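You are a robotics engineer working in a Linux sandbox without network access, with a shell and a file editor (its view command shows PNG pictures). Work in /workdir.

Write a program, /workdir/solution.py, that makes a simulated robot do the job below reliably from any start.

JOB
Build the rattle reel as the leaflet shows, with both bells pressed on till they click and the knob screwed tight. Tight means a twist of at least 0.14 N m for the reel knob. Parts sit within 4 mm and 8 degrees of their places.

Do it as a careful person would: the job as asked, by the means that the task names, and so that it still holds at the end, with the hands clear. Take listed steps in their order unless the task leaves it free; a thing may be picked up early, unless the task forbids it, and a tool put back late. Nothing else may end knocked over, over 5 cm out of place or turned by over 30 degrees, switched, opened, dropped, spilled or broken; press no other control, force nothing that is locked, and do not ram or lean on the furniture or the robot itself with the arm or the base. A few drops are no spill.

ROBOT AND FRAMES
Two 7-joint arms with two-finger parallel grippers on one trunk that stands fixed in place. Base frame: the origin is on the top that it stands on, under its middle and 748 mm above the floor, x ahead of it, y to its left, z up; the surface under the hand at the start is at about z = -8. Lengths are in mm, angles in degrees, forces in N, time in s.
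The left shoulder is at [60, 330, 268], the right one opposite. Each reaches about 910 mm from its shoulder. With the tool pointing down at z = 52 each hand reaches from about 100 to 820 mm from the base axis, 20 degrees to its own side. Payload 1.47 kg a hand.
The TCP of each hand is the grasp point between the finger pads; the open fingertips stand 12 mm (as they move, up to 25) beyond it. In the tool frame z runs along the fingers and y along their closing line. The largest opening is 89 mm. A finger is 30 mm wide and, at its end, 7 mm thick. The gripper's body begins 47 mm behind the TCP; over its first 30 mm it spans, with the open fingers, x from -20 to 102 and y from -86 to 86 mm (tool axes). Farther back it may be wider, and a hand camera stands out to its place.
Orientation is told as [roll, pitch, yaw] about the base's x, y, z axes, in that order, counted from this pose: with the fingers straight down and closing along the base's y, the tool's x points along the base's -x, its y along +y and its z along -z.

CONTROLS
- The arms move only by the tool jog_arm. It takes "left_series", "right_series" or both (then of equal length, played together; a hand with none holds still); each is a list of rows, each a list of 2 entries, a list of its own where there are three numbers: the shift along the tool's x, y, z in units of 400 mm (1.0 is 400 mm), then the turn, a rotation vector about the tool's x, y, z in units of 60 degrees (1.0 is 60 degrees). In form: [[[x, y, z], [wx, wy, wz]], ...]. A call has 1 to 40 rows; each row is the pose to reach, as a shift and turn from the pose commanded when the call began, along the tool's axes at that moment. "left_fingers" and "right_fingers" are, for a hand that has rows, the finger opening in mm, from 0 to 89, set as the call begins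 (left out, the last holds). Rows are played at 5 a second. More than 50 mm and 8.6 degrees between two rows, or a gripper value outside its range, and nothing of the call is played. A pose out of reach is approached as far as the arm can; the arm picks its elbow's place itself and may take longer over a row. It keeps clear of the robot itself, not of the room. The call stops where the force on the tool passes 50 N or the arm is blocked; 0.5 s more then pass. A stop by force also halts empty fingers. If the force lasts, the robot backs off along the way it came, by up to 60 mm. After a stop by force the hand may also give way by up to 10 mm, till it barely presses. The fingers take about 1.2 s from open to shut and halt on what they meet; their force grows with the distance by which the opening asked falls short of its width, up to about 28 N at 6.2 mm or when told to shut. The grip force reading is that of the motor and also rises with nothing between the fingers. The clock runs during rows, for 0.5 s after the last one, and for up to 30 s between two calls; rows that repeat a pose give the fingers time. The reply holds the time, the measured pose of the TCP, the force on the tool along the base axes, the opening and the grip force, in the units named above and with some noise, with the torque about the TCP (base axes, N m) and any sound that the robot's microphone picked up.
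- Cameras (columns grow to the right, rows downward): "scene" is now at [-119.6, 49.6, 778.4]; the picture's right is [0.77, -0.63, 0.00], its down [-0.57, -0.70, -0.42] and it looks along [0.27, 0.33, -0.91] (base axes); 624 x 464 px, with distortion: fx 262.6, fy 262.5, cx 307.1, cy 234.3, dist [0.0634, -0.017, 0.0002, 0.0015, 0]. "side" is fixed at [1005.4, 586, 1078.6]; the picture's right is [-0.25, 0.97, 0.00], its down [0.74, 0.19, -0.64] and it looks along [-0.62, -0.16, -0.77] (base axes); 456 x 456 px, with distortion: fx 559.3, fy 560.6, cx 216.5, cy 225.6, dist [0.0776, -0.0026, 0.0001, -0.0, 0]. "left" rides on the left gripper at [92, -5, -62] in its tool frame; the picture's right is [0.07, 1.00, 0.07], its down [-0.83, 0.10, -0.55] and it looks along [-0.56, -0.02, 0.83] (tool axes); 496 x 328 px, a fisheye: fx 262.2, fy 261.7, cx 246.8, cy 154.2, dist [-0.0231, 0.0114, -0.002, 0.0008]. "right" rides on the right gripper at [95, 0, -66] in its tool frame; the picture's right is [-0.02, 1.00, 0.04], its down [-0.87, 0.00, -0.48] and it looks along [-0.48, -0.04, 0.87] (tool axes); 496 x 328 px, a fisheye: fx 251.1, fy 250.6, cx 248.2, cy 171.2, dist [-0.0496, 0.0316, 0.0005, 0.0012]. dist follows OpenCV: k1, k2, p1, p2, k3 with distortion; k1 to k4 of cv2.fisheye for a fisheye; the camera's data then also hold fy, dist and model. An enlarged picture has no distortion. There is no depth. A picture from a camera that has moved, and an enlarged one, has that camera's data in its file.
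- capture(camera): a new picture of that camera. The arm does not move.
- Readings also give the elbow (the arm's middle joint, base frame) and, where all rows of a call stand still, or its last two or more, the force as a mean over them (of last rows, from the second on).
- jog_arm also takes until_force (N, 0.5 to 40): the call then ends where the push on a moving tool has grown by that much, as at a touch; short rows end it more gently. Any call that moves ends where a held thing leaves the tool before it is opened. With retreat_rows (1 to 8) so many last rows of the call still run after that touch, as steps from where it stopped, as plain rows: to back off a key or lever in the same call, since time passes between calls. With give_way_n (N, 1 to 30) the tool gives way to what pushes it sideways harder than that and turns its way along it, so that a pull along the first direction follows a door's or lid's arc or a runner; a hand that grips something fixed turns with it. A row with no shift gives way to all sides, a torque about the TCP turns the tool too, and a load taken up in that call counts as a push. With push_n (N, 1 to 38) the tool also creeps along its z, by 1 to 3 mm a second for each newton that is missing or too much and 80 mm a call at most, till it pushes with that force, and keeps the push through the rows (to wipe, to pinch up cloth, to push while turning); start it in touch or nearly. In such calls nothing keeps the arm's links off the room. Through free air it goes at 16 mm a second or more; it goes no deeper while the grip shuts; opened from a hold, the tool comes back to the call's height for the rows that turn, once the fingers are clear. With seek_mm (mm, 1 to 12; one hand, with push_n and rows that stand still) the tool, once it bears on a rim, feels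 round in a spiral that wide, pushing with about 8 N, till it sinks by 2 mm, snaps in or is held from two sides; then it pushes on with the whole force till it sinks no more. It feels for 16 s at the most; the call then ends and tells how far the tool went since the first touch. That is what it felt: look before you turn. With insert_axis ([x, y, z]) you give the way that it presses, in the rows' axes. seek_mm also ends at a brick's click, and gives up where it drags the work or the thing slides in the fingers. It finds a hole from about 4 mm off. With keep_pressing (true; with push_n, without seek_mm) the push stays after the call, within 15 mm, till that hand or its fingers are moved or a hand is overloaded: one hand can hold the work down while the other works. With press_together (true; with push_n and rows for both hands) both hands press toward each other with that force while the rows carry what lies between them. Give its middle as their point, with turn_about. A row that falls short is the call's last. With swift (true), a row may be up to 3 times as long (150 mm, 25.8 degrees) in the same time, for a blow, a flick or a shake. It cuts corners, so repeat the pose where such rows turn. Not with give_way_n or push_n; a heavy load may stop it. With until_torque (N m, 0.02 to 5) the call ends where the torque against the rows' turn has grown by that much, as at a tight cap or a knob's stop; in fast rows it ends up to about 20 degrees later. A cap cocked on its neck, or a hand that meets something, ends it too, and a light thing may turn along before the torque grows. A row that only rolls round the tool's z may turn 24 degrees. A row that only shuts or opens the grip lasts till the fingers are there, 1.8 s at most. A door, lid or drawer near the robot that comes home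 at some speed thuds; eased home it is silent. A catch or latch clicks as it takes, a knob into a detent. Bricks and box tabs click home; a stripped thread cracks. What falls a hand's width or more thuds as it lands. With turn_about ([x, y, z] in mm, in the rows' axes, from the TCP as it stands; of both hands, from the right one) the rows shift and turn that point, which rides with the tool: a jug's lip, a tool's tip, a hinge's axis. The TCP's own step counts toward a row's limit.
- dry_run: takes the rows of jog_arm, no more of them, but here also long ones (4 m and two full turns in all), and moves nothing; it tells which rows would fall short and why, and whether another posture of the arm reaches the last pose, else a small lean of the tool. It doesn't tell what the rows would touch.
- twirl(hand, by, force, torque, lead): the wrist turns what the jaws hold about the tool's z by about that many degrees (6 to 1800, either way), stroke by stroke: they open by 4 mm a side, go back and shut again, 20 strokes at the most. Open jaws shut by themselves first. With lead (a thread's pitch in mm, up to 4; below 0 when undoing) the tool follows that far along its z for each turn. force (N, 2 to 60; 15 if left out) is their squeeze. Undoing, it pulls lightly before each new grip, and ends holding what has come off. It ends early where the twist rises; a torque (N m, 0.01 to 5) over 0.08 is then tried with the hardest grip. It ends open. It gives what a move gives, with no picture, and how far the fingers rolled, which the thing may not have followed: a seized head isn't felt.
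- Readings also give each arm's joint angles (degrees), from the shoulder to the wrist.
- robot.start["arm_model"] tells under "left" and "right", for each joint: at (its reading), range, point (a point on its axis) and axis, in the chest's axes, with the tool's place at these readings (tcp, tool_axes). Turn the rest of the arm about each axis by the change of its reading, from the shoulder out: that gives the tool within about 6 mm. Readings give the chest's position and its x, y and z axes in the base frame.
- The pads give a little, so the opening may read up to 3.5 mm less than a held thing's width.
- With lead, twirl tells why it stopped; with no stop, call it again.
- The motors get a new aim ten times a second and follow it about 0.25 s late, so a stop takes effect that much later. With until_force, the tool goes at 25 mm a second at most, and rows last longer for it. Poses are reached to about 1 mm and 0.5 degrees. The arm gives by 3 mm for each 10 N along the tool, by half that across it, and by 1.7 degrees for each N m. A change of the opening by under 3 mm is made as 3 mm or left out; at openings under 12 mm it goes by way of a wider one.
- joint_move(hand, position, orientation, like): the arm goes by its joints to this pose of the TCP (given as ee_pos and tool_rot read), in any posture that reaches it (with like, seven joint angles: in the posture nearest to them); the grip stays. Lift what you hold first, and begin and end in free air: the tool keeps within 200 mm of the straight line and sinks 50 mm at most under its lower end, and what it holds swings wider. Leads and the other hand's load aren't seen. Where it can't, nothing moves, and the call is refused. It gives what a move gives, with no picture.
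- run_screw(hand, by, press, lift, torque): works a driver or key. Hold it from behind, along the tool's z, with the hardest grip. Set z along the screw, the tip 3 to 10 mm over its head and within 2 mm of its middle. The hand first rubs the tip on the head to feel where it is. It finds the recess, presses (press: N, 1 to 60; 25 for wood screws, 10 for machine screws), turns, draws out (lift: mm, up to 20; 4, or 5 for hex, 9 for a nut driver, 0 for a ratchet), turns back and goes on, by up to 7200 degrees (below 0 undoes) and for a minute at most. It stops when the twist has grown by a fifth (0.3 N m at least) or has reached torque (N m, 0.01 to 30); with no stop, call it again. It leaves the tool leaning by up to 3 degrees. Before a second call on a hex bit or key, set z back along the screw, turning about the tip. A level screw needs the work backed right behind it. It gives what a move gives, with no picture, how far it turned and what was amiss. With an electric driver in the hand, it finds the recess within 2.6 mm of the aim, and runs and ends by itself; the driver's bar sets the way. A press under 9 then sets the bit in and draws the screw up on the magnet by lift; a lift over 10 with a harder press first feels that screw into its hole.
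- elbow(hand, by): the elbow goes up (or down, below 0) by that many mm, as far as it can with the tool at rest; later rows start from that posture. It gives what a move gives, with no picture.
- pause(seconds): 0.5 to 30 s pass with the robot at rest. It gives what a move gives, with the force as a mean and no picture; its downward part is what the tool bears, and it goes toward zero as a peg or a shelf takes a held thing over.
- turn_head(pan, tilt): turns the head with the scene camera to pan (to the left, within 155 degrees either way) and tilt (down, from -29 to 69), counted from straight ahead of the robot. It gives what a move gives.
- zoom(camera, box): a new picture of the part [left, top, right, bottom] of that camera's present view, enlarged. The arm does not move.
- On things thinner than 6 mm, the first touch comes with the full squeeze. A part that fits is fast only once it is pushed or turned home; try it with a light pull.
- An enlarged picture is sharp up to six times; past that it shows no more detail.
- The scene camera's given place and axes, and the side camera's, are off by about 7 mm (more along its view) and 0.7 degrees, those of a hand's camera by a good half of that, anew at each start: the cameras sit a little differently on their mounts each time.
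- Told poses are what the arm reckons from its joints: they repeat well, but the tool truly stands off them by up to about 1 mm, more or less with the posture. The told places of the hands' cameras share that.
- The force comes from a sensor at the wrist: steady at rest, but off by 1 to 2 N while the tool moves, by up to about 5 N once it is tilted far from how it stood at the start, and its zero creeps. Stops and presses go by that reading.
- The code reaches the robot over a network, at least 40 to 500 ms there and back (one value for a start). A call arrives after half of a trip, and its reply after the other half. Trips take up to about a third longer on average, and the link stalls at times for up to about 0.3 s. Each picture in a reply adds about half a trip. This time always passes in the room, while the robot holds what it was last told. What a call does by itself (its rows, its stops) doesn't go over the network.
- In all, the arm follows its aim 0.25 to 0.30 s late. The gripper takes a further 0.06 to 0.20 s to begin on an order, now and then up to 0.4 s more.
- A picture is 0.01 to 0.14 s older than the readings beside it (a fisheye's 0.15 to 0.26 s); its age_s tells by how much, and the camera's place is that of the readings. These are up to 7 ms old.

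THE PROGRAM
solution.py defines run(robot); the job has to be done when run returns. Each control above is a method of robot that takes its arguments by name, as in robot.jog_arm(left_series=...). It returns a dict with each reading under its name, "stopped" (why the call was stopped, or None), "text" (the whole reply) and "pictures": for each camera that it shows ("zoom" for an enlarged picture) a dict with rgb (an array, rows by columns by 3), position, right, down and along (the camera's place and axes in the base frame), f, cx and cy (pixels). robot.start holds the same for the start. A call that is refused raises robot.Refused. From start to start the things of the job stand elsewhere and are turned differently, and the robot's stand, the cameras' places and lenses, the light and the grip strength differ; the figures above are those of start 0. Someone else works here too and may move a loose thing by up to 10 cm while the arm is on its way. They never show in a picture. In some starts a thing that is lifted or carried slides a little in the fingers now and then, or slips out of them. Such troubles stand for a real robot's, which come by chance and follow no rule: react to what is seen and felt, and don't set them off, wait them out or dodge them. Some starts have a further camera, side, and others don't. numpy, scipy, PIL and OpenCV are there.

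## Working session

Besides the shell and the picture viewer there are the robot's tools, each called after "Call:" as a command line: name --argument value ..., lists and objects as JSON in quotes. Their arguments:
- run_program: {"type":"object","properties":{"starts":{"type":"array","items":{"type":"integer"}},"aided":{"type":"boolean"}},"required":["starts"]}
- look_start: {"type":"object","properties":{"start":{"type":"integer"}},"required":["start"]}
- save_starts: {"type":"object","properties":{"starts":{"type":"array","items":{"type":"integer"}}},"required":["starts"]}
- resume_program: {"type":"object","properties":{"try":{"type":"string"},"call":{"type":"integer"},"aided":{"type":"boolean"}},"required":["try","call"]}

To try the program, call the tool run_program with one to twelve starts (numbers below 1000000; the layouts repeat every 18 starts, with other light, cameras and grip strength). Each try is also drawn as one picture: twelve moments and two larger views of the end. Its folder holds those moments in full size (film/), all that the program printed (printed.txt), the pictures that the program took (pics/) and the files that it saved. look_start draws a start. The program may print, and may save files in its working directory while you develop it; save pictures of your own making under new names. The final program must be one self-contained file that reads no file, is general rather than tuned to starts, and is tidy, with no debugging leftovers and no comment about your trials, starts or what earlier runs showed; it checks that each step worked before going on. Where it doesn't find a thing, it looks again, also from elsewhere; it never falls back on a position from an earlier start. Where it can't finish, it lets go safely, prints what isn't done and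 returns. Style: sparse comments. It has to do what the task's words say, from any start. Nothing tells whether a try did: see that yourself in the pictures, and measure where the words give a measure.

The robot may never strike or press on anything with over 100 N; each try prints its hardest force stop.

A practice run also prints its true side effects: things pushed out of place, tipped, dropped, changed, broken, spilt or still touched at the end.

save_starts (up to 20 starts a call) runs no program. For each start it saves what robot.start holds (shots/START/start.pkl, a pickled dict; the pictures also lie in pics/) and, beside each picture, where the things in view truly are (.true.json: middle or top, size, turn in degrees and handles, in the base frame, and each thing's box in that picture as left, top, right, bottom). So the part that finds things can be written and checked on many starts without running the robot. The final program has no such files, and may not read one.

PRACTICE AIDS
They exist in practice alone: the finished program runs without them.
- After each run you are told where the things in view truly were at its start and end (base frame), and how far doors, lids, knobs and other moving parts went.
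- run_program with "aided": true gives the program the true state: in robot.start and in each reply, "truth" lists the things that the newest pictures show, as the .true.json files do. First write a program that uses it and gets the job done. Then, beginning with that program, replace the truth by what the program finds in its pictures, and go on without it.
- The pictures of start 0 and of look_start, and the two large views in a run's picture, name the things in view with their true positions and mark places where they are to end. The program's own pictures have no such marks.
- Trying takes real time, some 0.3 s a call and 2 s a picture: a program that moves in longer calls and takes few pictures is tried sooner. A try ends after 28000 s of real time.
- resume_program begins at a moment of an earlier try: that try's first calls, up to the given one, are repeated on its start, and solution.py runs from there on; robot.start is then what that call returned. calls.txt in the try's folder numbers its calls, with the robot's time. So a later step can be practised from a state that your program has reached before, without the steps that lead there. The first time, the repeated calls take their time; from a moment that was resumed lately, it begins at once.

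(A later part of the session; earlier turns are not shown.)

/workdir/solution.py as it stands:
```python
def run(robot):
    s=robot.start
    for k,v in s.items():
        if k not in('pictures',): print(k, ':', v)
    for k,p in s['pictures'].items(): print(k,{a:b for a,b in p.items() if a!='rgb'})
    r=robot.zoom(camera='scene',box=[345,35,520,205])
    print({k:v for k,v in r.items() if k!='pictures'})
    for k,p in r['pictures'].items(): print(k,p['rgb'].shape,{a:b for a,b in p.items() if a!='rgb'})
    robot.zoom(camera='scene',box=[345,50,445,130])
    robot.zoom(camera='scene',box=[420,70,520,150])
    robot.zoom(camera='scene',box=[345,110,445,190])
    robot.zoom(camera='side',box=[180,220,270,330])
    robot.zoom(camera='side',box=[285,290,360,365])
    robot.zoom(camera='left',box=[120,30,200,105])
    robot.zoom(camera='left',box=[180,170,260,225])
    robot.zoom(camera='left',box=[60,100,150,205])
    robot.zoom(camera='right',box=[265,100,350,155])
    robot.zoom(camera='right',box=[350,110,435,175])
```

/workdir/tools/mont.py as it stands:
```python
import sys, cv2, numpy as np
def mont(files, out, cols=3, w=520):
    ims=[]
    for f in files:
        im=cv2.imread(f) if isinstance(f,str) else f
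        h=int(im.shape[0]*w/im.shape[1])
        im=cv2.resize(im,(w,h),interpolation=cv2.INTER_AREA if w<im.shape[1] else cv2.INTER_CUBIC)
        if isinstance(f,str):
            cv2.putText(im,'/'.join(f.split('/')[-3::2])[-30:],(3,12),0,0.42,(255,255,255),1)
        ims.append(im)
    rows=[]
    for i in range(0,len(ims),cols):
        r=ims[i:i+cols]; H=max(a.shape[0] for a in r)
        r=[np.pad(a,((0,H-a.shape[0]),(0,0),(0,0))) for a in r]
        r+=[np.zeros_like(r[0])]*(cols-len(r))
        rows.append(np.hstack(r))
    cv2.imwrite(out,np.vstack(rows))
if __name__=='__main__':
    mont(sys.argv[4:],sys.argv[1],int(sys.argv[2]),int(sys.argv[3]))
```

View /workdir/tmp/a.png

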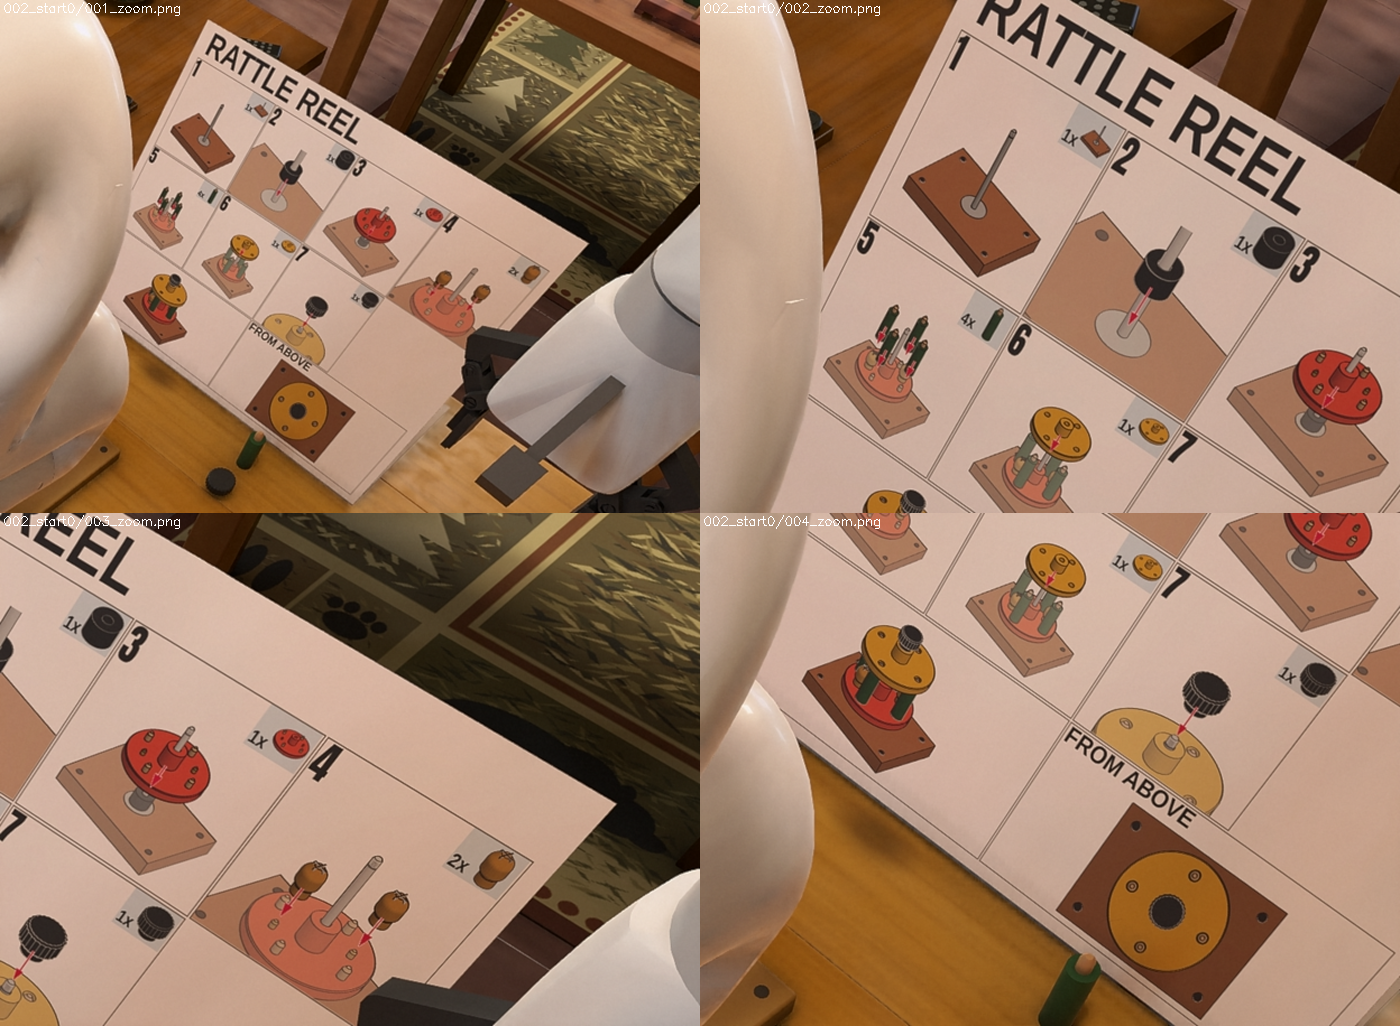

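View /workdir/tmp/b.png

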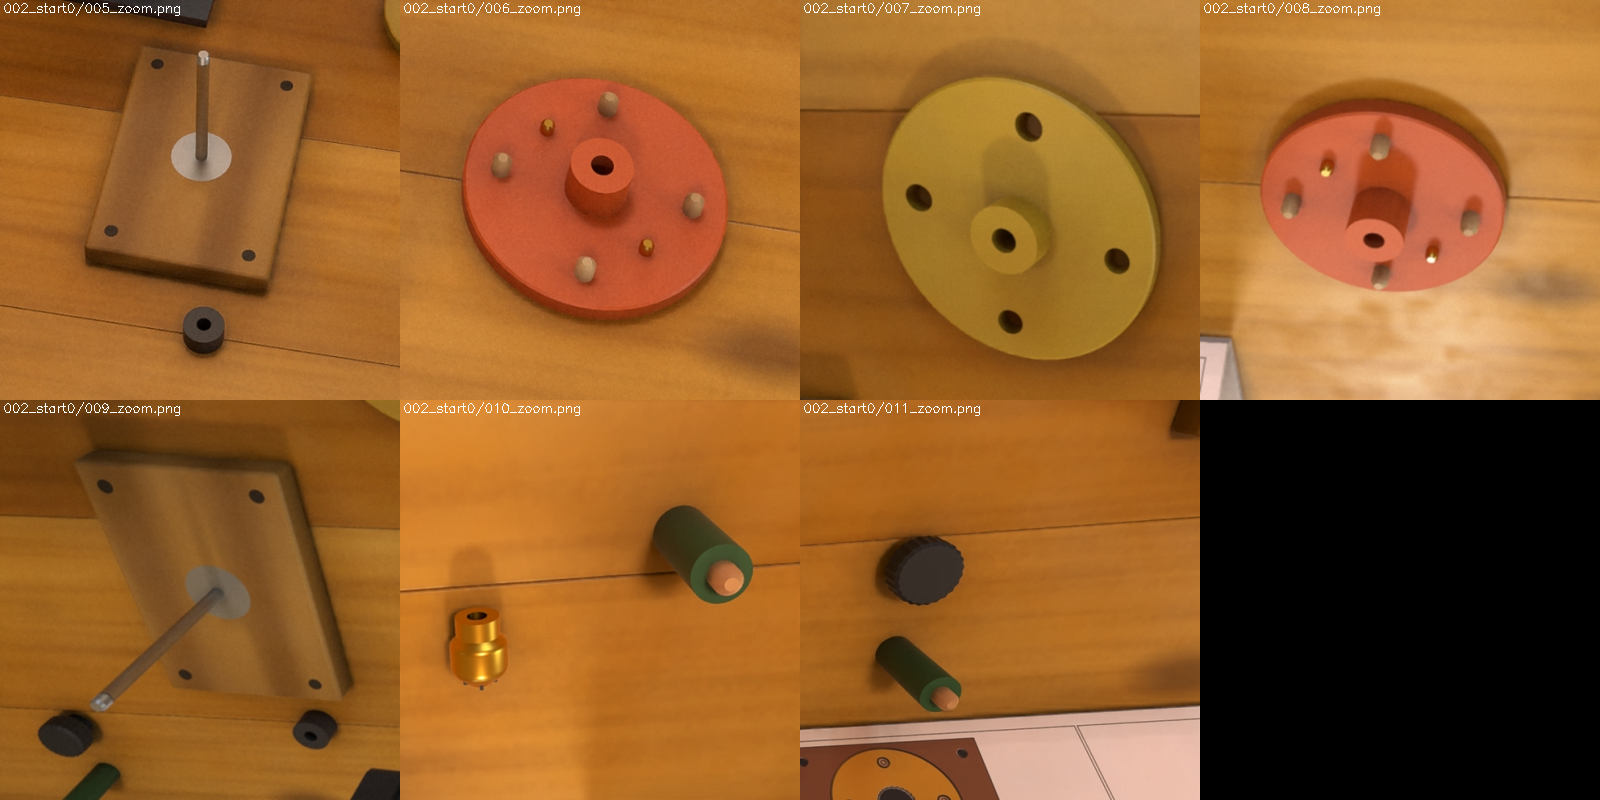

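```bash
cd /workdir; cat > tools/tr.py <<'E'
import json,glob,pickle
def truth(s):
    d={}
    for f in glob.glob(f'/workdir/shots/{s}/pics/*.true.json'):
        for t in json.load(open(f))['things']:
            d[(t['name'],tuple(t['centre']))]=t
    return [d[k] for k in sorted(d)]
if __name__=='__main__':
  import sys
  for s in map(int,sys.argv[1:]):
    st=pickle.load(open(f'shots/{s}/start.pkl','rb'))
    print('==',s,st['left_ee_pos'],st['right_ee_pos'],st['head pan, tilt'],list(st['pictures']))
    o=[]
    for t in truth(s):
        c=[int(x) for x in t['centre']]
        n=t['name'].replace('reel ','').replace('sleigh ','')
        if n.startswith(('decoy','label')): o.append(f"{n[:7]}{c[:2]}");continue
        o.append(f"{n}{c}{'x'.join(str(int(x)) for x in t['size'])} y{int(t['yaw'])}"+(f" T{t['tilt']}" if t['tilt'] else ''))
    print('; '.join(o).replace(', ',','))
E
python tools/tr.py $(seq 0 17)
```

```text
== 0 [68.4, 730.1, 331.2] [386.3, 62.6, 287.1] [50.8, 65.2] ['scene', 'right', 'left', 'side']
axle spacer[378,450,-1]25x25x14 y127; cover disc[89,562,5]105x105x25 y-13; decoy b[410,-79]; decoy w[225,-50]; decoy w[329,-107]; label f[107,1007]; pegged disc[363,659,7]105x105x29 y-179; knob[404,266,2]31x31x20 y28; leaflet[585,377,128]431x198x272 y-85; rung[151,99,22]18x18x59 y101; rung[248,205,22]18x18x59 y-108; rung[385,173,22]18x18x59 y15; rung[453,270,22]18x18x59 y128; wall plate[259,419,54]165x117x123 y-178; bell[38,103,2]20x20x26 y34 T94; bell[424,106,2]20x20x26 y6 T94
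== 1 [381.7, 262.4, 339.2] [456.5, -78.1, 262.8] [5.4, 61.9] ['scene', 'right', 'left', 'side']
axle spacer[195,-151,-3]25x25x14 y117; cover disc[222,203,3]105x105x25 y86; pegged disc[358,270,5]105x105x29 y-174; knob[351,168,0]31x31x20 y53; leaflet[605,-82,131]445x204x281 y-88; rung[204,-248,20]18x18x59 y-15; rung[219,85,20]18x18x59 y-35; rung[345,-171,20]18x18x59 y73; rung[382,-112,20]18x18x59 y34; wall plate[324,-1,52]165x116x122 y-101; bell[129,29,0]20x20x26 y-133 T94; bell[150,-88,0]20x20x26 y-127 T94
== 2 [383.2, 77.5, 345.2] [411.9, -210.5, 299.4] [-3.0, 63.0] ['scene', 'right', 'left', 'side']
axle spacer[183,120,3]26x26x14 y-139; cover disc[227,214,9]106x106x26 y-74; decoy b[461,-547]; decoy w[239,-502]; decoy w[325,-520]; pegged disc[407,141,11]106x106x30 y-38; knob[432,35,6]32x32x20 y-133; leaflet[624,-135,119]391x179x247 y-87; rung[139,-50,26]19x19x60 y1; rung[310,-320,26]19x19x60 y119; rung[419,-91,26]19x19x60 y100; rung[474,-63,26]19x19x60 y3; wall plate[276,-40,58]167x118x124 y-94; bell[293,-174,6]21x21x26 y-44 T94; bell[453,-288,6]21x21x26 y141 T94
== 3 [358.5, 156.2, 322.1] [350.4, -175.7, 336.9] [6.0, 65.5] ['scene', 'right', 'left', 'side']
axle spacer[88,-51,0]25x25x14 y-63; cover disc[440,393,6]104x104x25 y-68; decoy b[377,-348]; decoy w[197,-329]; decoy w[258,-358]; pegged disc[282,227,8]104x104x29 y-73; knob[62,-150,3]31x31x20 y-23; leaflet[594,63,121]403x185x254 y-91; rung[107,-230,23]18x18x58 y66; rung[224,-95,23]18x18x58 y-54; rung[350,-91,23]18x18x58 y-138; rung[440,-214,23]18x18x58 y9; wall plate[267,55,54]164x116x122 y-24; bell[157,285,3]20x20x26 y-38 T94; bell[457,85,3]20x20x26 y-16 T94
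== 4 [388.8, 45.9, 301.1] [422.2, -481.4, 263.2] [7.6, 68.0] ['scene', 'right', 'left', 'side']
axle spacer[4,83,6]26x26x14 y-22; cover disc[333,330,12]107x107x26 y67; decoy b[371,-522]; decoy l[570,-701]; decoy w[178,-426]; decoy w[277,-443]; pegged disc[152,196,14]107x107x30 y-89; knob[71,-72,9]32x32x20 y163; leaflet[528,-23,137]438x201x277 y-86; rung[231,-218,29]19x19x60 y143; rung[331,-122,29]19x19x60 y-54; rung[337,-77,29]19x19x60 y70; rung[346,-204,29]19x19x60 y151; wall plate[246,-28,61]169x119x125 y-89; bell[141,-197,9]21x21x26 y109 T94; bell[194,-308,9]21x21x26 y-89 T94
== 5 [366.0, 389.0, 305.9] [462.9, 7.7, 271.3] [7.6, 69.1] ['scene', 'right', 'left', 'side']
axle spacer[448,-202,5]26x26x14 y-95; cover disc[36,146,11]107x107x26 y127; pegged disc[301,373,13]107x107x30 y-60; knob[154,42,8]32x32x20 y3; leaflet[574,96,128]413x189x261 y-91; rung[63,-176,28]19x19x60 y126; rung[251,-94,28]19x19x60 y0; rung[353,68,28]19x19x60 y129; rung[423,-34,28]19x19x60 y-79; wall plate[258,57,61]169x119x125 y-93; bell[311,225,8]21x21x26 y-107 T94; bell[393,-97,8]21x21x26 y116 T94
== 6 [386.1, 65.4, 296.3] [389.6, -249.8, 335.0] [-5.6, 64.1] ['scene', 'right', 'left', 'side']
axle spacer[247,-201,5]24x24x13 y-23; cover disc[493,236,11]101x101x24 y-153; decoy w[186,-477]; decoy w[336,-446]; pegged disc[415,45,13]101x101x28 y42; knob[81,-175,8]30x30x19 y162; leaflet[603,-118,128]408x187x258 y-98; rung[113,-78,27]18x18x56 y8; rung[369,-126,27]18x18x56 y-95; rung[416,-48,27]18x18x56 y-98; rung[465,-63,27]18x18x56 y11; wall plate[255,-117,58]158x112x118 y177; bell[306,-2,8]20x20x25 y149 T94; bell[425,-100,8]20x20x25 y-52 T94
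== 7 [377.3, 105.4, 318.2] [388.9, -251.0, 349.3] [2.2, 65.2] ['scene', 'right', 'left', 'side']
axle spacer[396,-135,-1]24x24x13 y33; cover disc[316,325,4]101x101x24 y-92; decoy b[371,-461]; decoy w[279,-458]; pegged disc[121,204,6]101x101x28 y-82; knob[372,67,2]30x30x19 y149; leaflet[598,-37,127]426x196x269 y-93; rung[103,99,20]18x18x57 y44; rung[218,-273,20]18x18x57 y143; rung[324,-201,20]18x18x57 y21; rung[460,81,20]18x18x57 y-41; wall plate[263,-63,51]159x112x118 y-75; bell[391,213,2]20x20x25 y-147 T94; bell[443,-79,2]20x20x25 y96 T94
== 8 [432.1, 165.9, 244.6] [446.5, -240.2, 319.3] [13.1, 61.6] ['scene', 'right', 'left', 'side']
axle spacer[263,-143,4]25x25x13 y-15; cover disc[327,204,9]102x102x25 y-44; decoy b[436,-438]; decoy w[208,-360]; decoy w[308,-378]; pegged disc[115,135,11]102x102x28 y122; knob[487,-155,7]30x30x19 y160; leaflet[591,92,125]405x186x256 y-96; rung[206,-194,26]18x18x57 y83; rung[362,-214,26]18x18x57 y100; rung[392,-58,26]18x18x57 y27; rung[395,-166,26]18x18x57 y49; wall plate[259,-40,57]161x114x119 y-147; bell[327,332,7]20x20x25 y44 T94; bell[419,-1,7]20x20x25 y-41 T94
== 9 [376.7, 404.8, 305.9] [453.3, 90.4, 258.9] [31.3, 60.2] ['scene', 'right', 'left', 'side']
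axle spacer[282,114,-1]25x25x14 y154; cover disc[248,425,5]105x105x25 y-61; decoy b[358,-257]; decoy w[298,-191]; pegged disc[348,595,7]105x105x29 y109; knob[457,260,3]31x31x20 y-85; leaflet[605,213,133]446x204x281 y-97; rung[198,-4,22]19x19x59 y41; rung[255,58,22]19x19x59 y159; rung[351,339,22]19x19x59 y37; rung[412,207,22]19x19x59 y59; wall plate[280,254,54]166x117x123 y172; bell[191,93,3]21x21x26 y174 T94; bell[286,27,3]21x21x26 y-15 T94
== 10 [356.5, 295.1, 335.7] [444.5, -128.0, 258.4] [12.1, 63.7] ['scene', 'right', 'left', 'side']
axle spacer[237,-205,-3]25x25x13 y126; cover disc[212,273,3]102x102x25 y116; decoy b[461,-433]; decoy w[220,-401]; decoy w[392,-333]; pegged disc[437,379,5]102x102x28 y72; knob[186,-92,0]30x30x19 y-164; leaflet[592,13,131]444x204x280 y-82; rung[105,-203,19]18x18x57 y-107; rung[314,-139,19]18x18x57 y85; rung[326,-2,19]18x18x57 y-142; rung[389,-58,19]18x18x57 y-46; wall plate[306,114,50]160x113x119 y-163; bell[364,-224,0]20x20x25 y102 T94; bell[439,117,0]20x20x25 y120 T94
== 11 [68.6, 730.3, 296.7] [463.0, 16.7, 339.7] [47.1, 58.4] ['scene', 'right', 'left', 'side']
axle spacer[273,425,-2]25x25x13 y84; cover disc[118,658,4]104x104x25 y-171; decoy b[413,-58]; decoy w[217,-46]; decoy w[318,-7]; pegged disc[456,629,6]104x104x29 y11; knob[184,451,2]31x31x20 y87; leaflet[573,281,117]397x182x251 y-82; rung[71,223,21]18x18x58 y-50; rung[87,137,21]18x18x58 y75; rung[151,414,21]18x18x58 y167; rung[393,216,21]18x18x58 y-171; wall plate[231,280,52]164x116x121 y-90; bell[334,456,2]20x20x26 y-92 T94; bell[366,295,2]20x20x26 y-127 T94
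== 12 [388.5, 47.8, 291.8] [358.9, -292.5, 318.0] [2.7, 62.5] ['scene', 'right', 'left', 'side']
axle spacer[428,-126,-2]26x26x14 y75; cover disc[473,273,4]106x106x26 y-165; decoy b[464,-506]; decoy w[279,-486]; decoy w[349,-398]; pegged disc[211,251,6]106x106x30 y65; knob[272,95,1]32x32x20 y-66; leaflet[615,-44,122]414x190x261 y-87; rung[146,-225,21]19x19x60 y-5; rung[251,-329,21]19x19x60 y54; rung[454,-203,21]19x19x60 y17; rung[482,-258,21]19x19x60 y-117; wall plate[226,-36,53]168x118x124 y-39; bell[364,-30,1]21x21x26 y-49 T94; bell[390,-111,1]21x21x26 y-132 T94
== 13 [456.7, 77.6, 244.8] [393.3, -243.3, 332.5] [-7.1, 67.6] ['scene', 'right', 'left', 'side']
axle spacer[149,-7,6]25x25x13 y44; cover disc[395,220,12]103x103x25 y44; decoy b[475,-513]; decoy w[253,-436]; decoy w[365,-454]; pegged disc[87,188,14]103x103x29 y-174; knob[388,-67,9]30x30x20 y16; leaflet[561,-93,138]437x201x276 y-77; rung[70,-101,29]18x18x58 y163; rung[134,-212,29]18x18x58 y109; rung[260,-165,29]18x18x58 y-53; rung[304,-270,29]18x18x58 y-86; wall plate[292,-4,60]162x114x120 y-90; bell[200,-110,10]20x20x25 y-60 T94; bell[328,-111,10]20x20x25 y-171 T94
== 14 [351.4, 173.8, 371.5] [369.2, -131.2, 306.3] [16.4, 62.9] ['scene', 'right', 'left', 'side']
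axle spacer[132,-45,-3]24x24x13 y-86; cover disc[388,282,2]101x101x24 y-142; decoy w[256,-371]; decoy w[360,-367]; pegged disc[225,282,4]101x101x28 y-126; knob[172,28,0]30x30x19 y-144; leaflet[581,60,120]412x189x260 y-86; rung[187,-18,18]18x18x57 y-98; rung[214,156,18]18x18x57 y131; rung[230,44,18]18x18x57 y21; rung[344,-164,18]18x18x57 y88; wall plate[344,-52,49]160x113x118 y-173; bell[228,108,0]20x20x25 y-103 T94; bell[237,-143,0]20x20x25 y-155 T94
== 15 [405.8, 221.9, 315.1] [382.7, -84.2, 368.7] [13.0, 65.3] ['scene', 'right', 'left', 'side']
axle spacer[343,40,0]25x25x13 y132; cover disc[386,248,5]103x103x25 y-21; pegged disc[95,200,7]103x103x29 y-28; knob[393,75,3]30x30x19 y164; leaflet[588,-80,127]424x195x268 y-91; rung[122,-62,22]18x18x58 y-19; rung[382,-10,22]18x18x58 y118; rung[430,-108,22]18x18x58 y-36; rung[443,-183,22]18x18x58 y56; wall plate[248,-8,53]162x114x120 y-89; bell[167,-179,3]20x20x25 y64 T94; bell[292,101,3]20x20x25 y-36 T94
== 16 [388.5, 49.0, 311.5] [409.9, -343.2, 300.1] [-3.5, 65.3] ['scene', 'right', 'left', 'side']
axle spacer[441,-86,2]24x24x13 y-23; cover disc[240,210,8]100x100x24 y23; decoy b[514,-531]; decoy t[473,-660]; decoy w[253,-438]; decoy w[367,-425]; pegged disc[437,235,9]100x100x28 y-36; knob[393,-120,5]30x30x19 y123; leaflet[611,-71,122]400x184x253 y-87; rung[281,-262,24]18x18x56 y44; rung[316,-182,24]18x18x56 y-150; rung[345,1,24]18x18x56 y165; rung[397,-184,24]18x18x56 y-114; wall plate[174,-71,54]157x111x117 y-56; bell[335,-286,5]19x19x25 y-162 T94; bell[447,14,5]19x19x25 y-92 T94
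== 17 [395.1, 241.2, 276.5] [448.3, -115.4, 245.2] [-2.8, 60.5] ['scene', 'right', 'left', 'side']
axle spacer[404,-167,5]25x25x13 y-121; cover disc[149,-168,11]102x102x25 y-167; pegged disc[179,38,13]102x102x28 y12; knob[430,162,8]30x30x19 y54; leaflet[401,340,123]395x181x250 y7; rung[427,91,27]18x18x57 y53; rung[513,118,27]18x18x57 y-143; rung[579,4,27]18x18x57 y-157; rung[636,257,27]18x18x57 y-165; wall plate[413,5,58]161x113x119 y-171; bell[588,81,8]20x20x25 y56 T94; bell[638,23,8]20x20x25 y107 T94
```

```bash
cd /workdir; python tools/mont.py tmp/a.png 3 600 $(for i in 1 2 3 4 5 6 7 8 9; do echo shots/$i/pics/000_scene.png; done)
```

```text
(no output)
```

View /workdir/tmp/a.png

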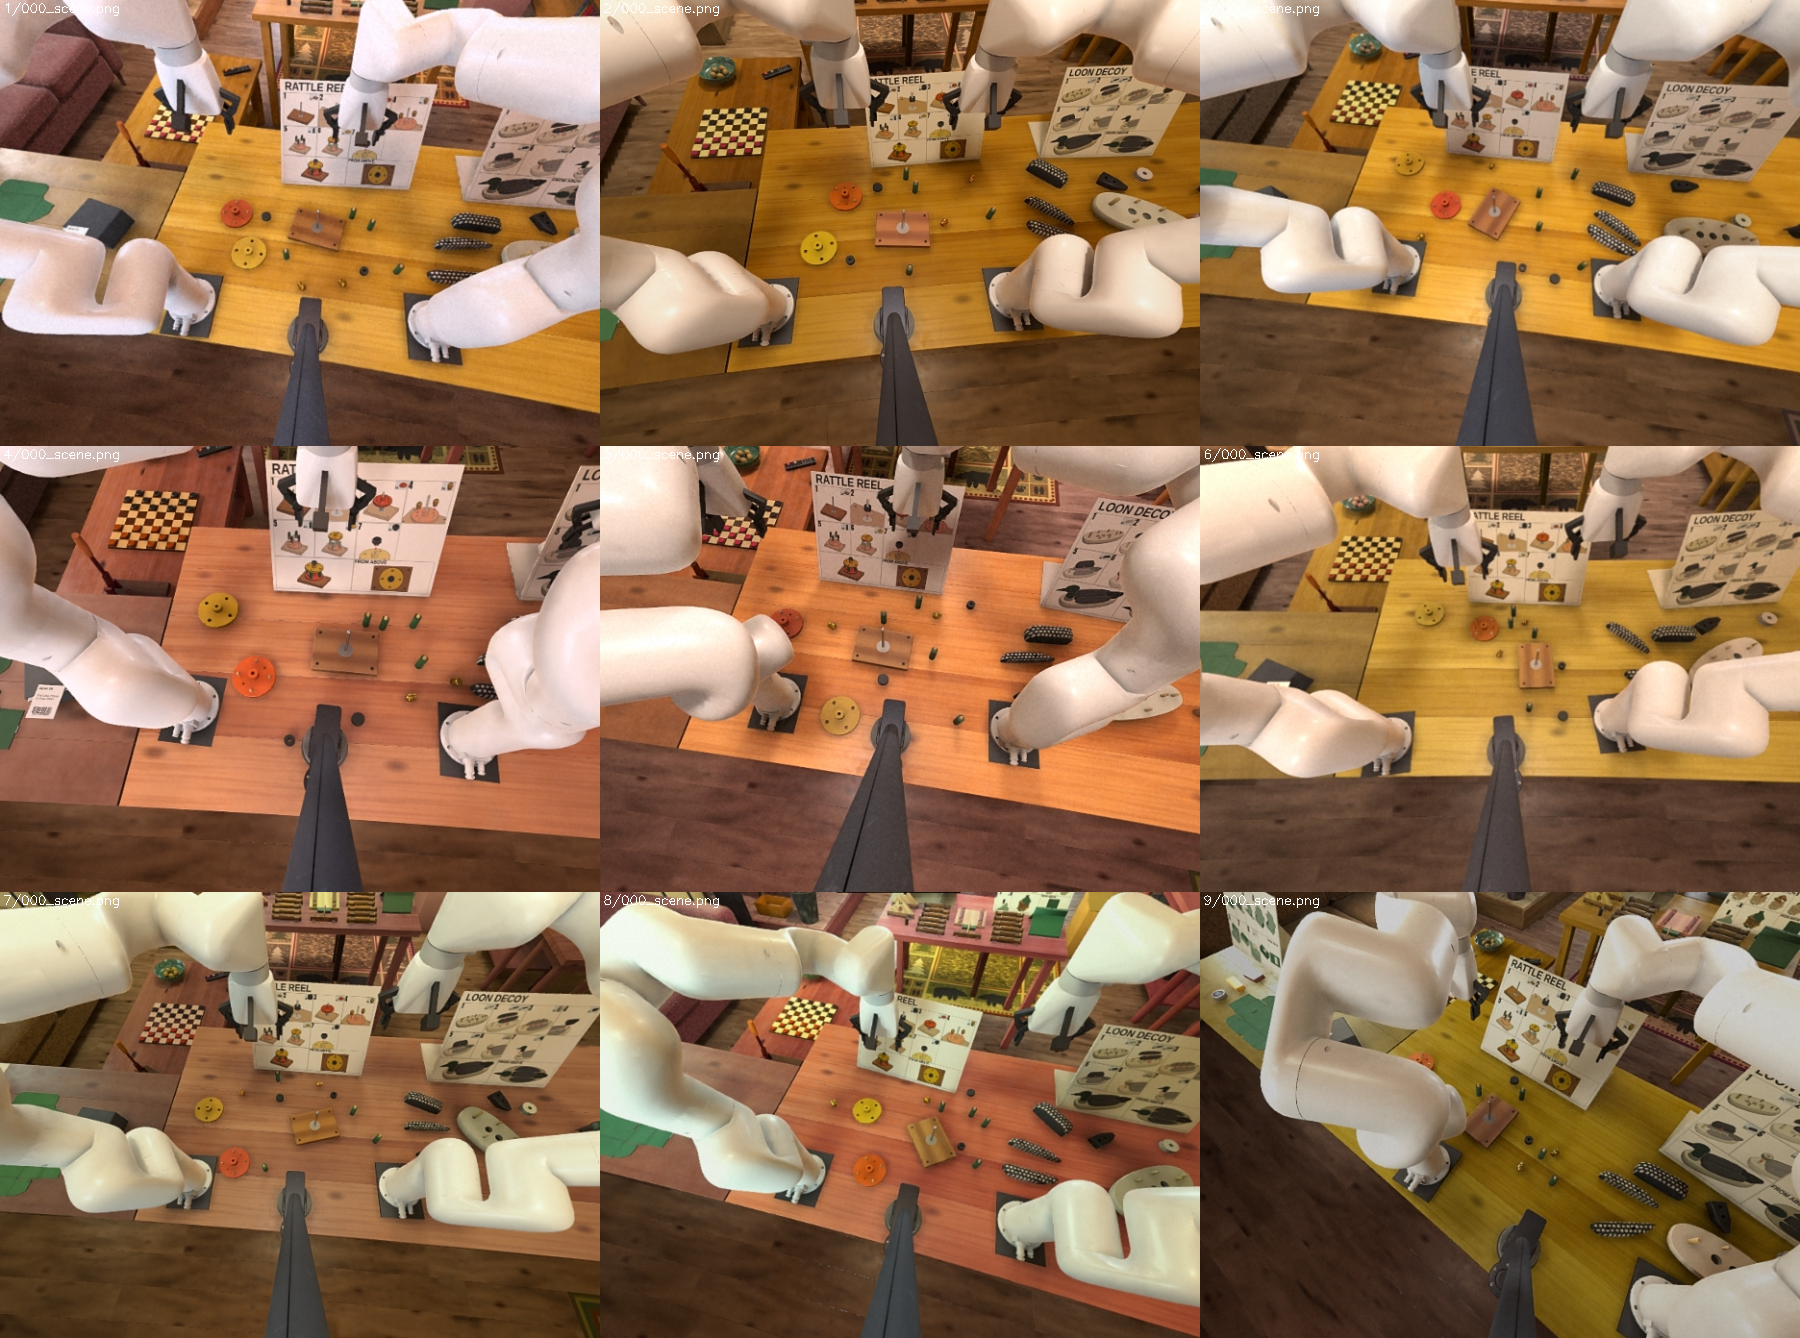

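```bash
cd /workdir; python tools/mont.py tmp/a.png 3 600 $(for i in 10 11 12 13 14 15 16 17; do echo shots/$i/pics/000_scene.png; done) shots/17/pics/000_side.png
```

```text
(no output)
```

View /workdir/tmp/a.png

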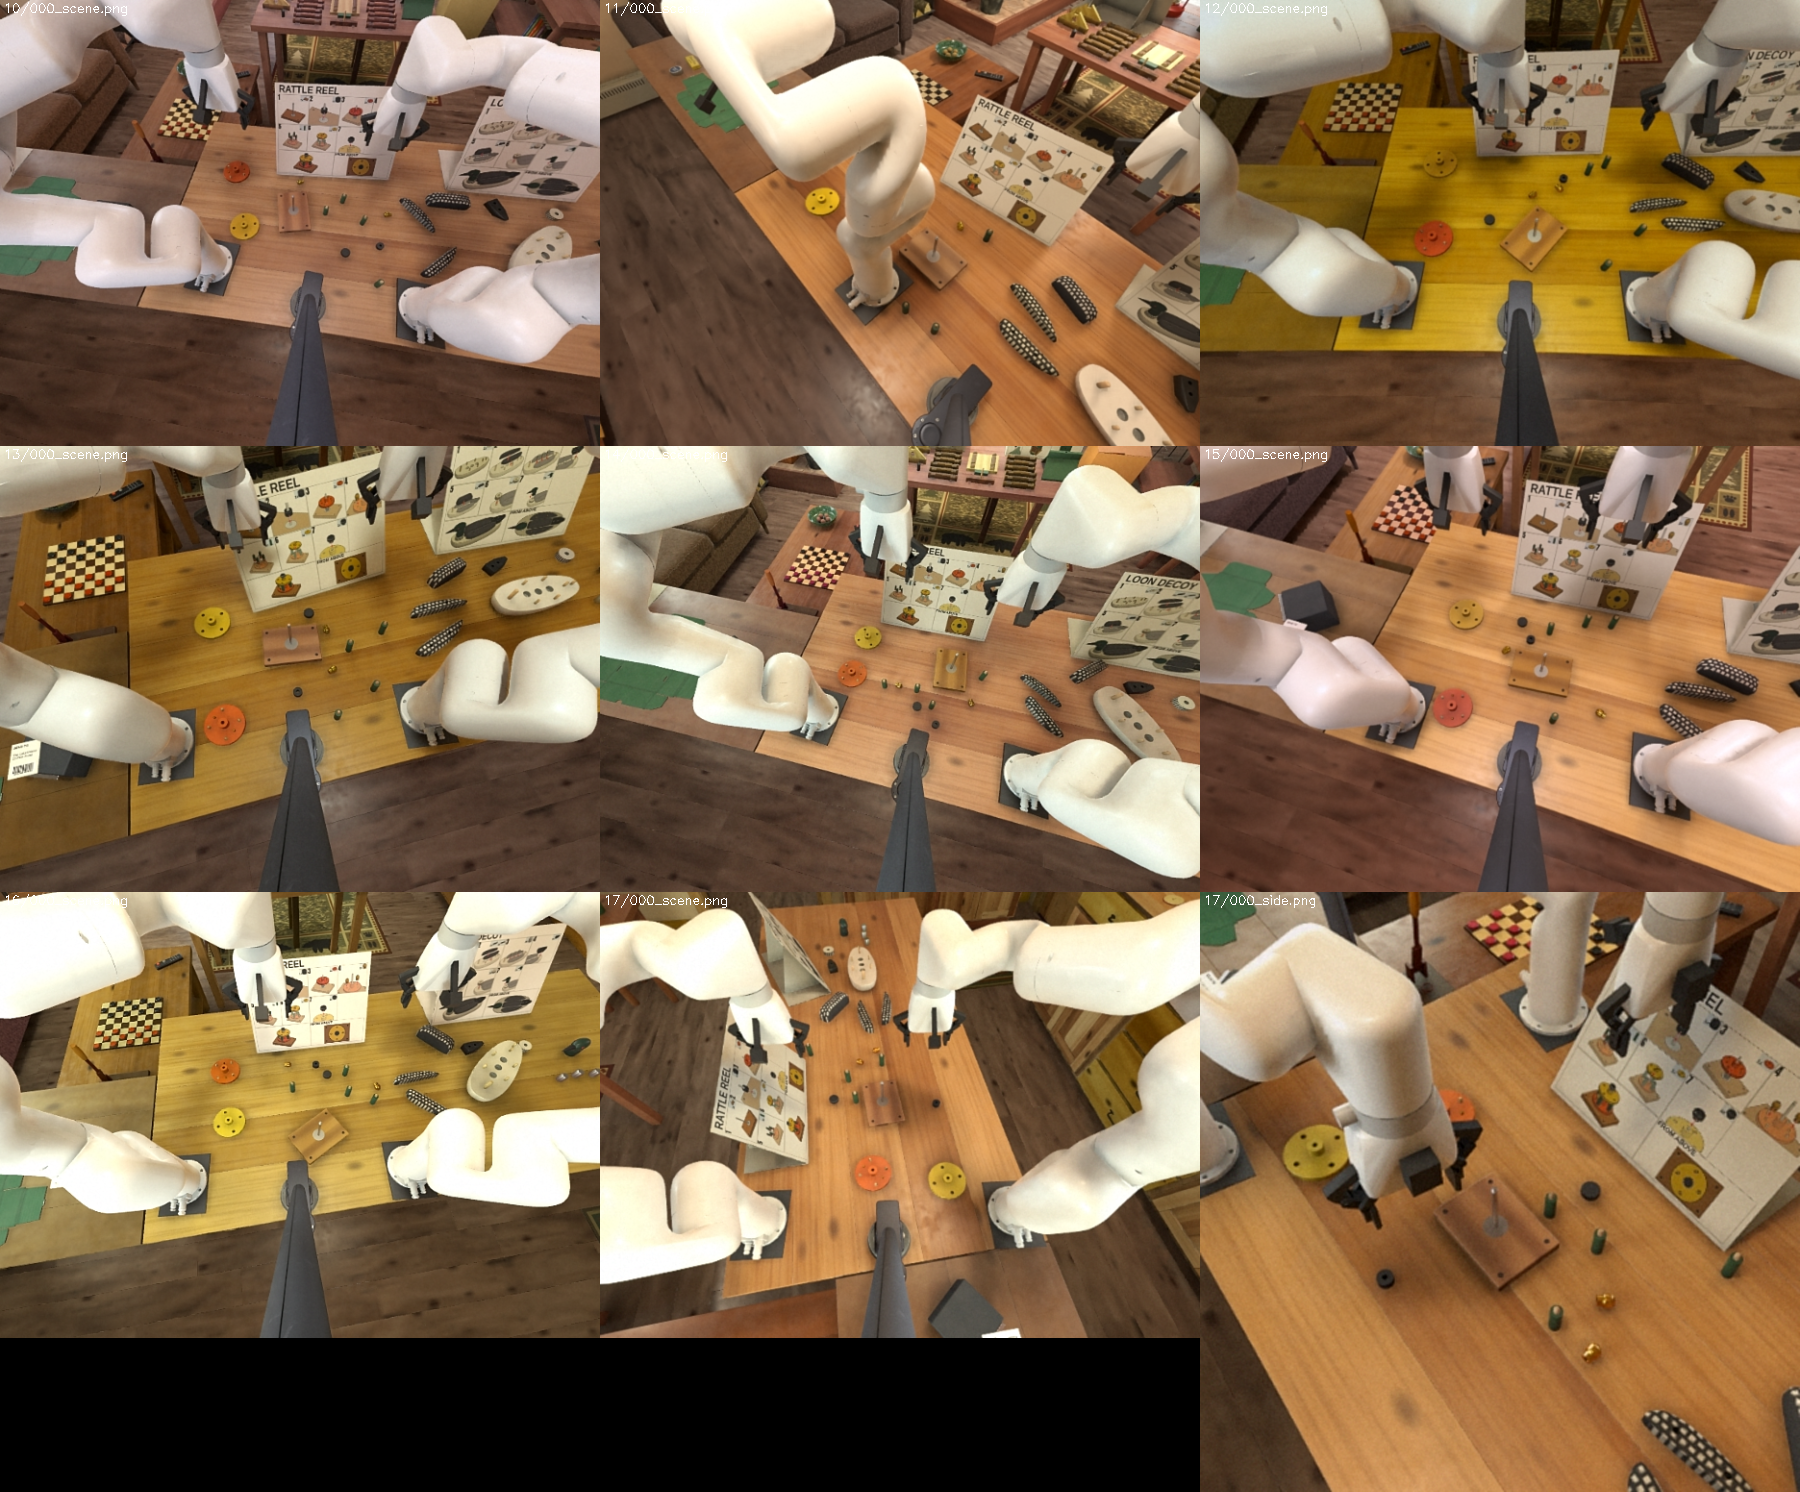

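```bash
cd /workdir; mkdir -p exp; cat > exp/base.py <<'E'
import time, pickle
import cv2
import numpy as np
from scipy.spatial.transform import Rotation as Rot
DOWN=np.diag([-1.,1,-1])
def rpy(r,p,y): return Rot.from_euler('xyz',[r,p,y],degrees=True).as_matrix()@DOWN
def project(pic,P):
    P=np.atleast_2d(P).astype(float)
    A=np.array([pic['right'],pic['down'],pic['along']])
    q=(P-pic['position'])@A.T
    x=q[:,:2]/q[:,2:]
    m=pic.get('model'); r=np.linalg.norm(x,axis=1,keepdims=True)+1e-12
    if m=='fisheye':
        t=np.arctan(r);k=pic['dist']
        x=x/r*t*(1+k[0]*t**2+k[1]*t**4+k[2]*t**6+k[3]*t**8)
    elif m:
        k=pic['dist'];x=x*(1+k[0]*r**2+k[1]*r**4)
    return x*[pic['f'],pic.get('fy',pic['f'])]+[pic['cx'],pic['cy']]
class B:
    def __init__(s,robot):
        s.r=robot;s.st=dict(robot.start);s.cam={};s.log=[]
        s.pics=dict(robot.start['pictures'])
        for h in('left','right'):
            p=s.pics.get(h) or robot.capture(camera=h)['pictures'][h]
            s.pics[h]=p
            t,R=s.pose(h)
            s.cam[h]=(R.T@(p['position']-t),np.array([p['right'],p['down'],p['along']])@R)
    def pose(s,h): return np.array(s.st[h+'_ee_pos']),rpy(*s.st[h+'_tool_rot'])
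    def up(s,r):
        s.st.update(r);return r
    def move(s,h,p=None,R=None,f=None,step=40,hold=0,**kw):
        t,R0=s.pose(h)
        p=t if p is None else np.array(p,float);R=R0 if R is None else R
        d=R0.T@(p-t);w=Rot.from_matrix(R0.T@R).as_rotvec(degrees=True)
        n=int(max(1,np.ceil(np.linalg.norm(d)/step),np.ceil(np.linalg.norm(w)/8)))
        rows=[[list(d*k/n/400),list(w*k/n/60)] for k in list(range(1,n+1))+[n]*hold]
        a={h+'_series':rows}
        if f is not None:a[h+'_fingers']=f
        r=s.up(s.r.jog_arm(**a,**kw))
        t,R1=s.pose(h)
        print('move',h,np.round(p,1),'err',np.round(t-p,1),np.round(Rot.from_matrix(R1@R.T).as_rotvec(degrees=True),1),'F',r[h+'_wrist_force'],'op',r[h+'_opening'],r['stopped'],'q',r[h+'_joint angles'],'t',r['t'],r.get('sound',''))
        return r
    def campic(s,c):
        p=dict(s.pics[c])
        if c in s.cam:
            t,R=s.pose(c);o,A=s.cam[c];A=A@R.T
            p.update(position=t+R@o,right=A[0],down=A[1],along=A[2])
        return p
    def zoom(s,c,P,rad,tag=''):
        p=s.campic(c);H,W=p['rgb'].shape[:2]
        u=project(p,P)[0];k=rad/np.linalg.norm(np.array(P)-p['position'])*p['f']
        box=[int(max(0,u[0]-k)),int(max(0,u[1]-k)),int(min(W,u[0]+k)),int(min(H,u[1]+k))]
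        try: z=s.r.zoom(camera=c,box=box)
        except s.r.Refused as e:
            print('refused',box,e);return
        s.rec(z['pictures']['zoom'],c,tag);print('zoom',len(s.log)-1,tag,box,z['text'][:12],z['pictures']['zoom']['rgb'].shape)
        return z['pictures']['zoom']
    def cap(s,c,tag=''):
        z=s.r.capture(camera=c)['pictures'][c];s.rec(z,c,tag)
        if c not in s.cam:s.pics[c]=z
        return z
    def rec(s,z,c,tag):
        s.log.append(dict(pic=dict(z),cam=c,tag=tag,st={k:v for k,v in s.st.items() if k!='pictures'}))
    def save(s): pickle.dump(s.log,open('log.pkl','wb'))
E
cat exp/base.py - > solution.py <<'E'
def run(robot):
    import os
    print(os.getcwd())
    b=B(robot)
    t0=time.time()
    r=b.move('left',[330,250,250],rpy(0,0,0))
    print(r['text'],list(r['pictures']),time.time()-t0)
    r=b.move('right',[300,-150,250],rpy(0,0,0))
    for f in (89,50,20,0):
        b.move('left',f=f)
        t,R=b.pose('left')
        b.zoom('left',t,70 if f>30 else 35,f'fing{f}')
    print(time.time()-t0)
    b.cap('left')
    r=robot.dry_run(left_series=[[[-1,0,0],[0,0,0]],[[-2,0,0],[0,0,0]]]);print({k:v for k,v in r.items() if k!='truth'})
    r=robot.dry_run(left_series=[[[0.4,0.2,0.5],[0,0,0]]]);print(r['text'])
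    r=robot.dry_run(left_series=[[[0.8,-0.5,0.5],[0,0,0]]]);print(r['text'])
    r=robot.dry_run(left_series=[[[0,0,0.1],[0,0,0]]]);print(r['text'])
    r=robot.dry_run(left_series=[[[0,0,0],[0,0,2.9]]]);print(r['text'])
    r=robot.dry_run(left_series=[[[0,0,0],[0,0,-2.9]]]);print(r['text'])
    b.move('right',[330,-100,250],rpy(0,-55,90))
    for yaw in (0,-90):
      for f in (0,30,89):
        b.move('left',[330,250,200],rpy(0,0,yaw),f=f,hold=7)
        t,R=b.pose('left')
        b.zoom('right',t+[0,0,60],125,f'side{yaw}_{f}')
    b.move('left',[330,250,300],rpy(0,0,-90))
    b.move('left',[250,250,300],rpy(0,-30,-135))
    b.cap('left');b.zoom('left',[0,0,100],200,'mast')
    b.cap('side');b.zoom('side',[0,0,200],350,'mast')
    b.save()
E
python - <<'E'
import pickle,numpy as np
for s in range(18):
    st=pickle.load(open(f'/workdir/shots/{s}/start.pkl','rb'))
    print(s,[(k,np.round(p['position']-(st[k+'_ee_pos'] if k in('left','right') else 0)).tolist(),round(p['f']),p['rgb'].shape[:2]) for k,p in st['pictures'].items()])
E
```

```text
0 [('scene', [-120.0, 50.0, 778.0], 263, (464, 624)), ('right', [-97.0, -1.0, 66.0], 251, (328, 496)), ('left', [-91.0, -4.0, 62.0], 262, (328, 496)), ('side', [1005.0, 586.0, 1079.0], 559, (456, 456))]
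1 [('scene', [-92.0, 6.0, 782.0], 284, (464, 624)), ('right', [-90.0, -2.0, 66.0], 271, (328, 496)), ('left', [-82.0, 6.0, 63.0], 270, (328, 496)), ('side', [905.0, 209.0, 663.0], 437, (456, 456))]
2 [('scene', [-93.0, -4.0, 781.0], 286, (464, 624)), ('right', [-94.0, -4.0, 67.0], 255, (328, 496)), ('left', [-86.0, -5.0, 64.0], 244, (328, 496)), ('side', [780.0, 255.0, 780.0], 458, (456, 456))]
3 [('scene', [-97.0, 7.0, 778.0], 266, (464, 624)), ('right', [-89.0, 6.0, 67.0], 268, (328, 496)), ('left', [-88.0, 4.0, 63.0], 270, (328, 496)), ('side', [-169.0, -269.0, 827.0], 494, (456, 456))]
4 [('scene', [-100.0, 8.0, 775.0], 336, (464, 624)), ('right', [-94.0, -3.0, 62.0], 252, (328, 496)), ('left', [-94.0, -5.0, 67.0], 244, (328, 496)), ('side', [702.0, -302.0, 925.0], 417, (456, 456))]
5 [('scene', [-102.0, 8.0, 774.0], 294, (464, 624)), ('right', [-90.0, 4.0, 63.0], 251, (328, 496)), ('left', [-85.0, -5.0, 67.0], 259, (328, 496)), ('side', [355.0, -630.0, 643.0], 501, (456, 456))]
6 [('scene', [-95.0, -6.0, 780.0], 273, (464, 624)), ('right', [-93.0, 3.0, 62.0], 278, (328, 496)), ('left', [-85.0, 6.0, 66.0], 269, (328, 496)), ('side', [-187.0, -371.0, 765.0], 576, (456, 456))]
7 [('scene', [-96.0, 2.0, 778.0], 249, (464, 624)), ('right', [-92.0, -0.0, 68.0], 263, (328, 496)), ('left', [-84.0, -4.0, 65.0], 269, (328, 496)), ('side', [-290.0, -628.0, 1088.0], 566, (456, 456))]
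8 [('scene', [-93.0, 16.0, 783.0], 257, (464, 624)), ('right', [-86.0, 5.0, 62.0], 249, (328, 496)), ('left', [-86.0, -1.0, 65.0], 269, (328, 496)), ('side', [-267.0, -323.0, 816.0], 433, (456, 456))]
9 [('scene', [-100.0, 36.0, 784.0], 287, (464, 624)), ('right', [-92.0, 3.0, 62.0], 250, (328, 496)), ('left', [-83.0, 1.0, 64.0], 252, (328, 496)), ('side', [-25.0, -212.0, 737.0], 458, (456, 456))]
10 [('scene', [-96.0, 14.0, 780.0], 247, (464, 624)), ('right', [-88.0, -1.0, 62.0], 270, (328, 496)), ('left', [-90.0, -4.0, 68.0], 274, (328, 496)), ('side', [636.0, 541.0, 811.0], 422, (456, 456))]
11 [('scene', [-110.0, 53.0, 787.0], 320, (464, 624)), ('right', [-89.0, 4.0, 64.0], 273, (328, 496)), ('left', [-89.0, 5.0, 65.0], 259, (328, 496)), ('side', [36.0, -318.0, 786.0], 574, (456, 456))]
12 [('scene', [-93.0, 3.0, 781.0], 305, (464, 624)), ('right', [-90.0, -4.0, 66.0], 248, (328, 496)), ('left', [-86.0, -3.0, 65.0], 273, (328, 496)), ('side', [678.0, 575.0, 616.0], 475, (456, 456))]
13 [('scene', [-100.0, -8.0, 776.0], 310, (464, 624)), ('right', [-96.0, -2.0, 67.0], 275, (328, 496)), ('left', [-91.0, 1.0, 64.0], 258, (328, 496)), ('side', [241.0, -714.0, 696.0], 614, (456, 456))]
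14 [('scene', [-96.0, 19.0, 781.0], 250, (464, 624)), ('right', [-90.0, 4.0, 67.0], 237, (328, 496)), ('left', [-84.0, 6.0, 63.0], 253, (328, 496)), ('side', [-80.0, -367.0, 820.0], 478, (456, 456))]
15 [('scene', [-98.0, 14.0, 778.0], 314, (464, 624)), ('right', [-93.0, -3.0, 67.0], 256, (328, 496)), ('left', [-91.0, -1.0, 65.0], 280, (328, 496)), ('side', [763.0, -85.0, 868.0], 468, (456, 456))]
16 [('scene', [-96.0, -4.0, 778.0], 272, (464, 624)), ('right', [-90.0, -5.0, 65.0], 272, (328, 496)), ('left', [-88.0, 5.0, 63.0], 257, (328, 496)), ('side', [876.0, 743.0, 838.0], 628, (456, 456))]
17 [('scene', [-90.0, -3.0, 784.0], 301, (464, 624)), ('right', [-85.0, 2.0, 63.0], 266, (328, 496)), ('left', [-81.0, -4.0, 62.0], 264, (328, 496)), ('side', [837.0, -221.0, 861.0], 504, (456, 456))]
```

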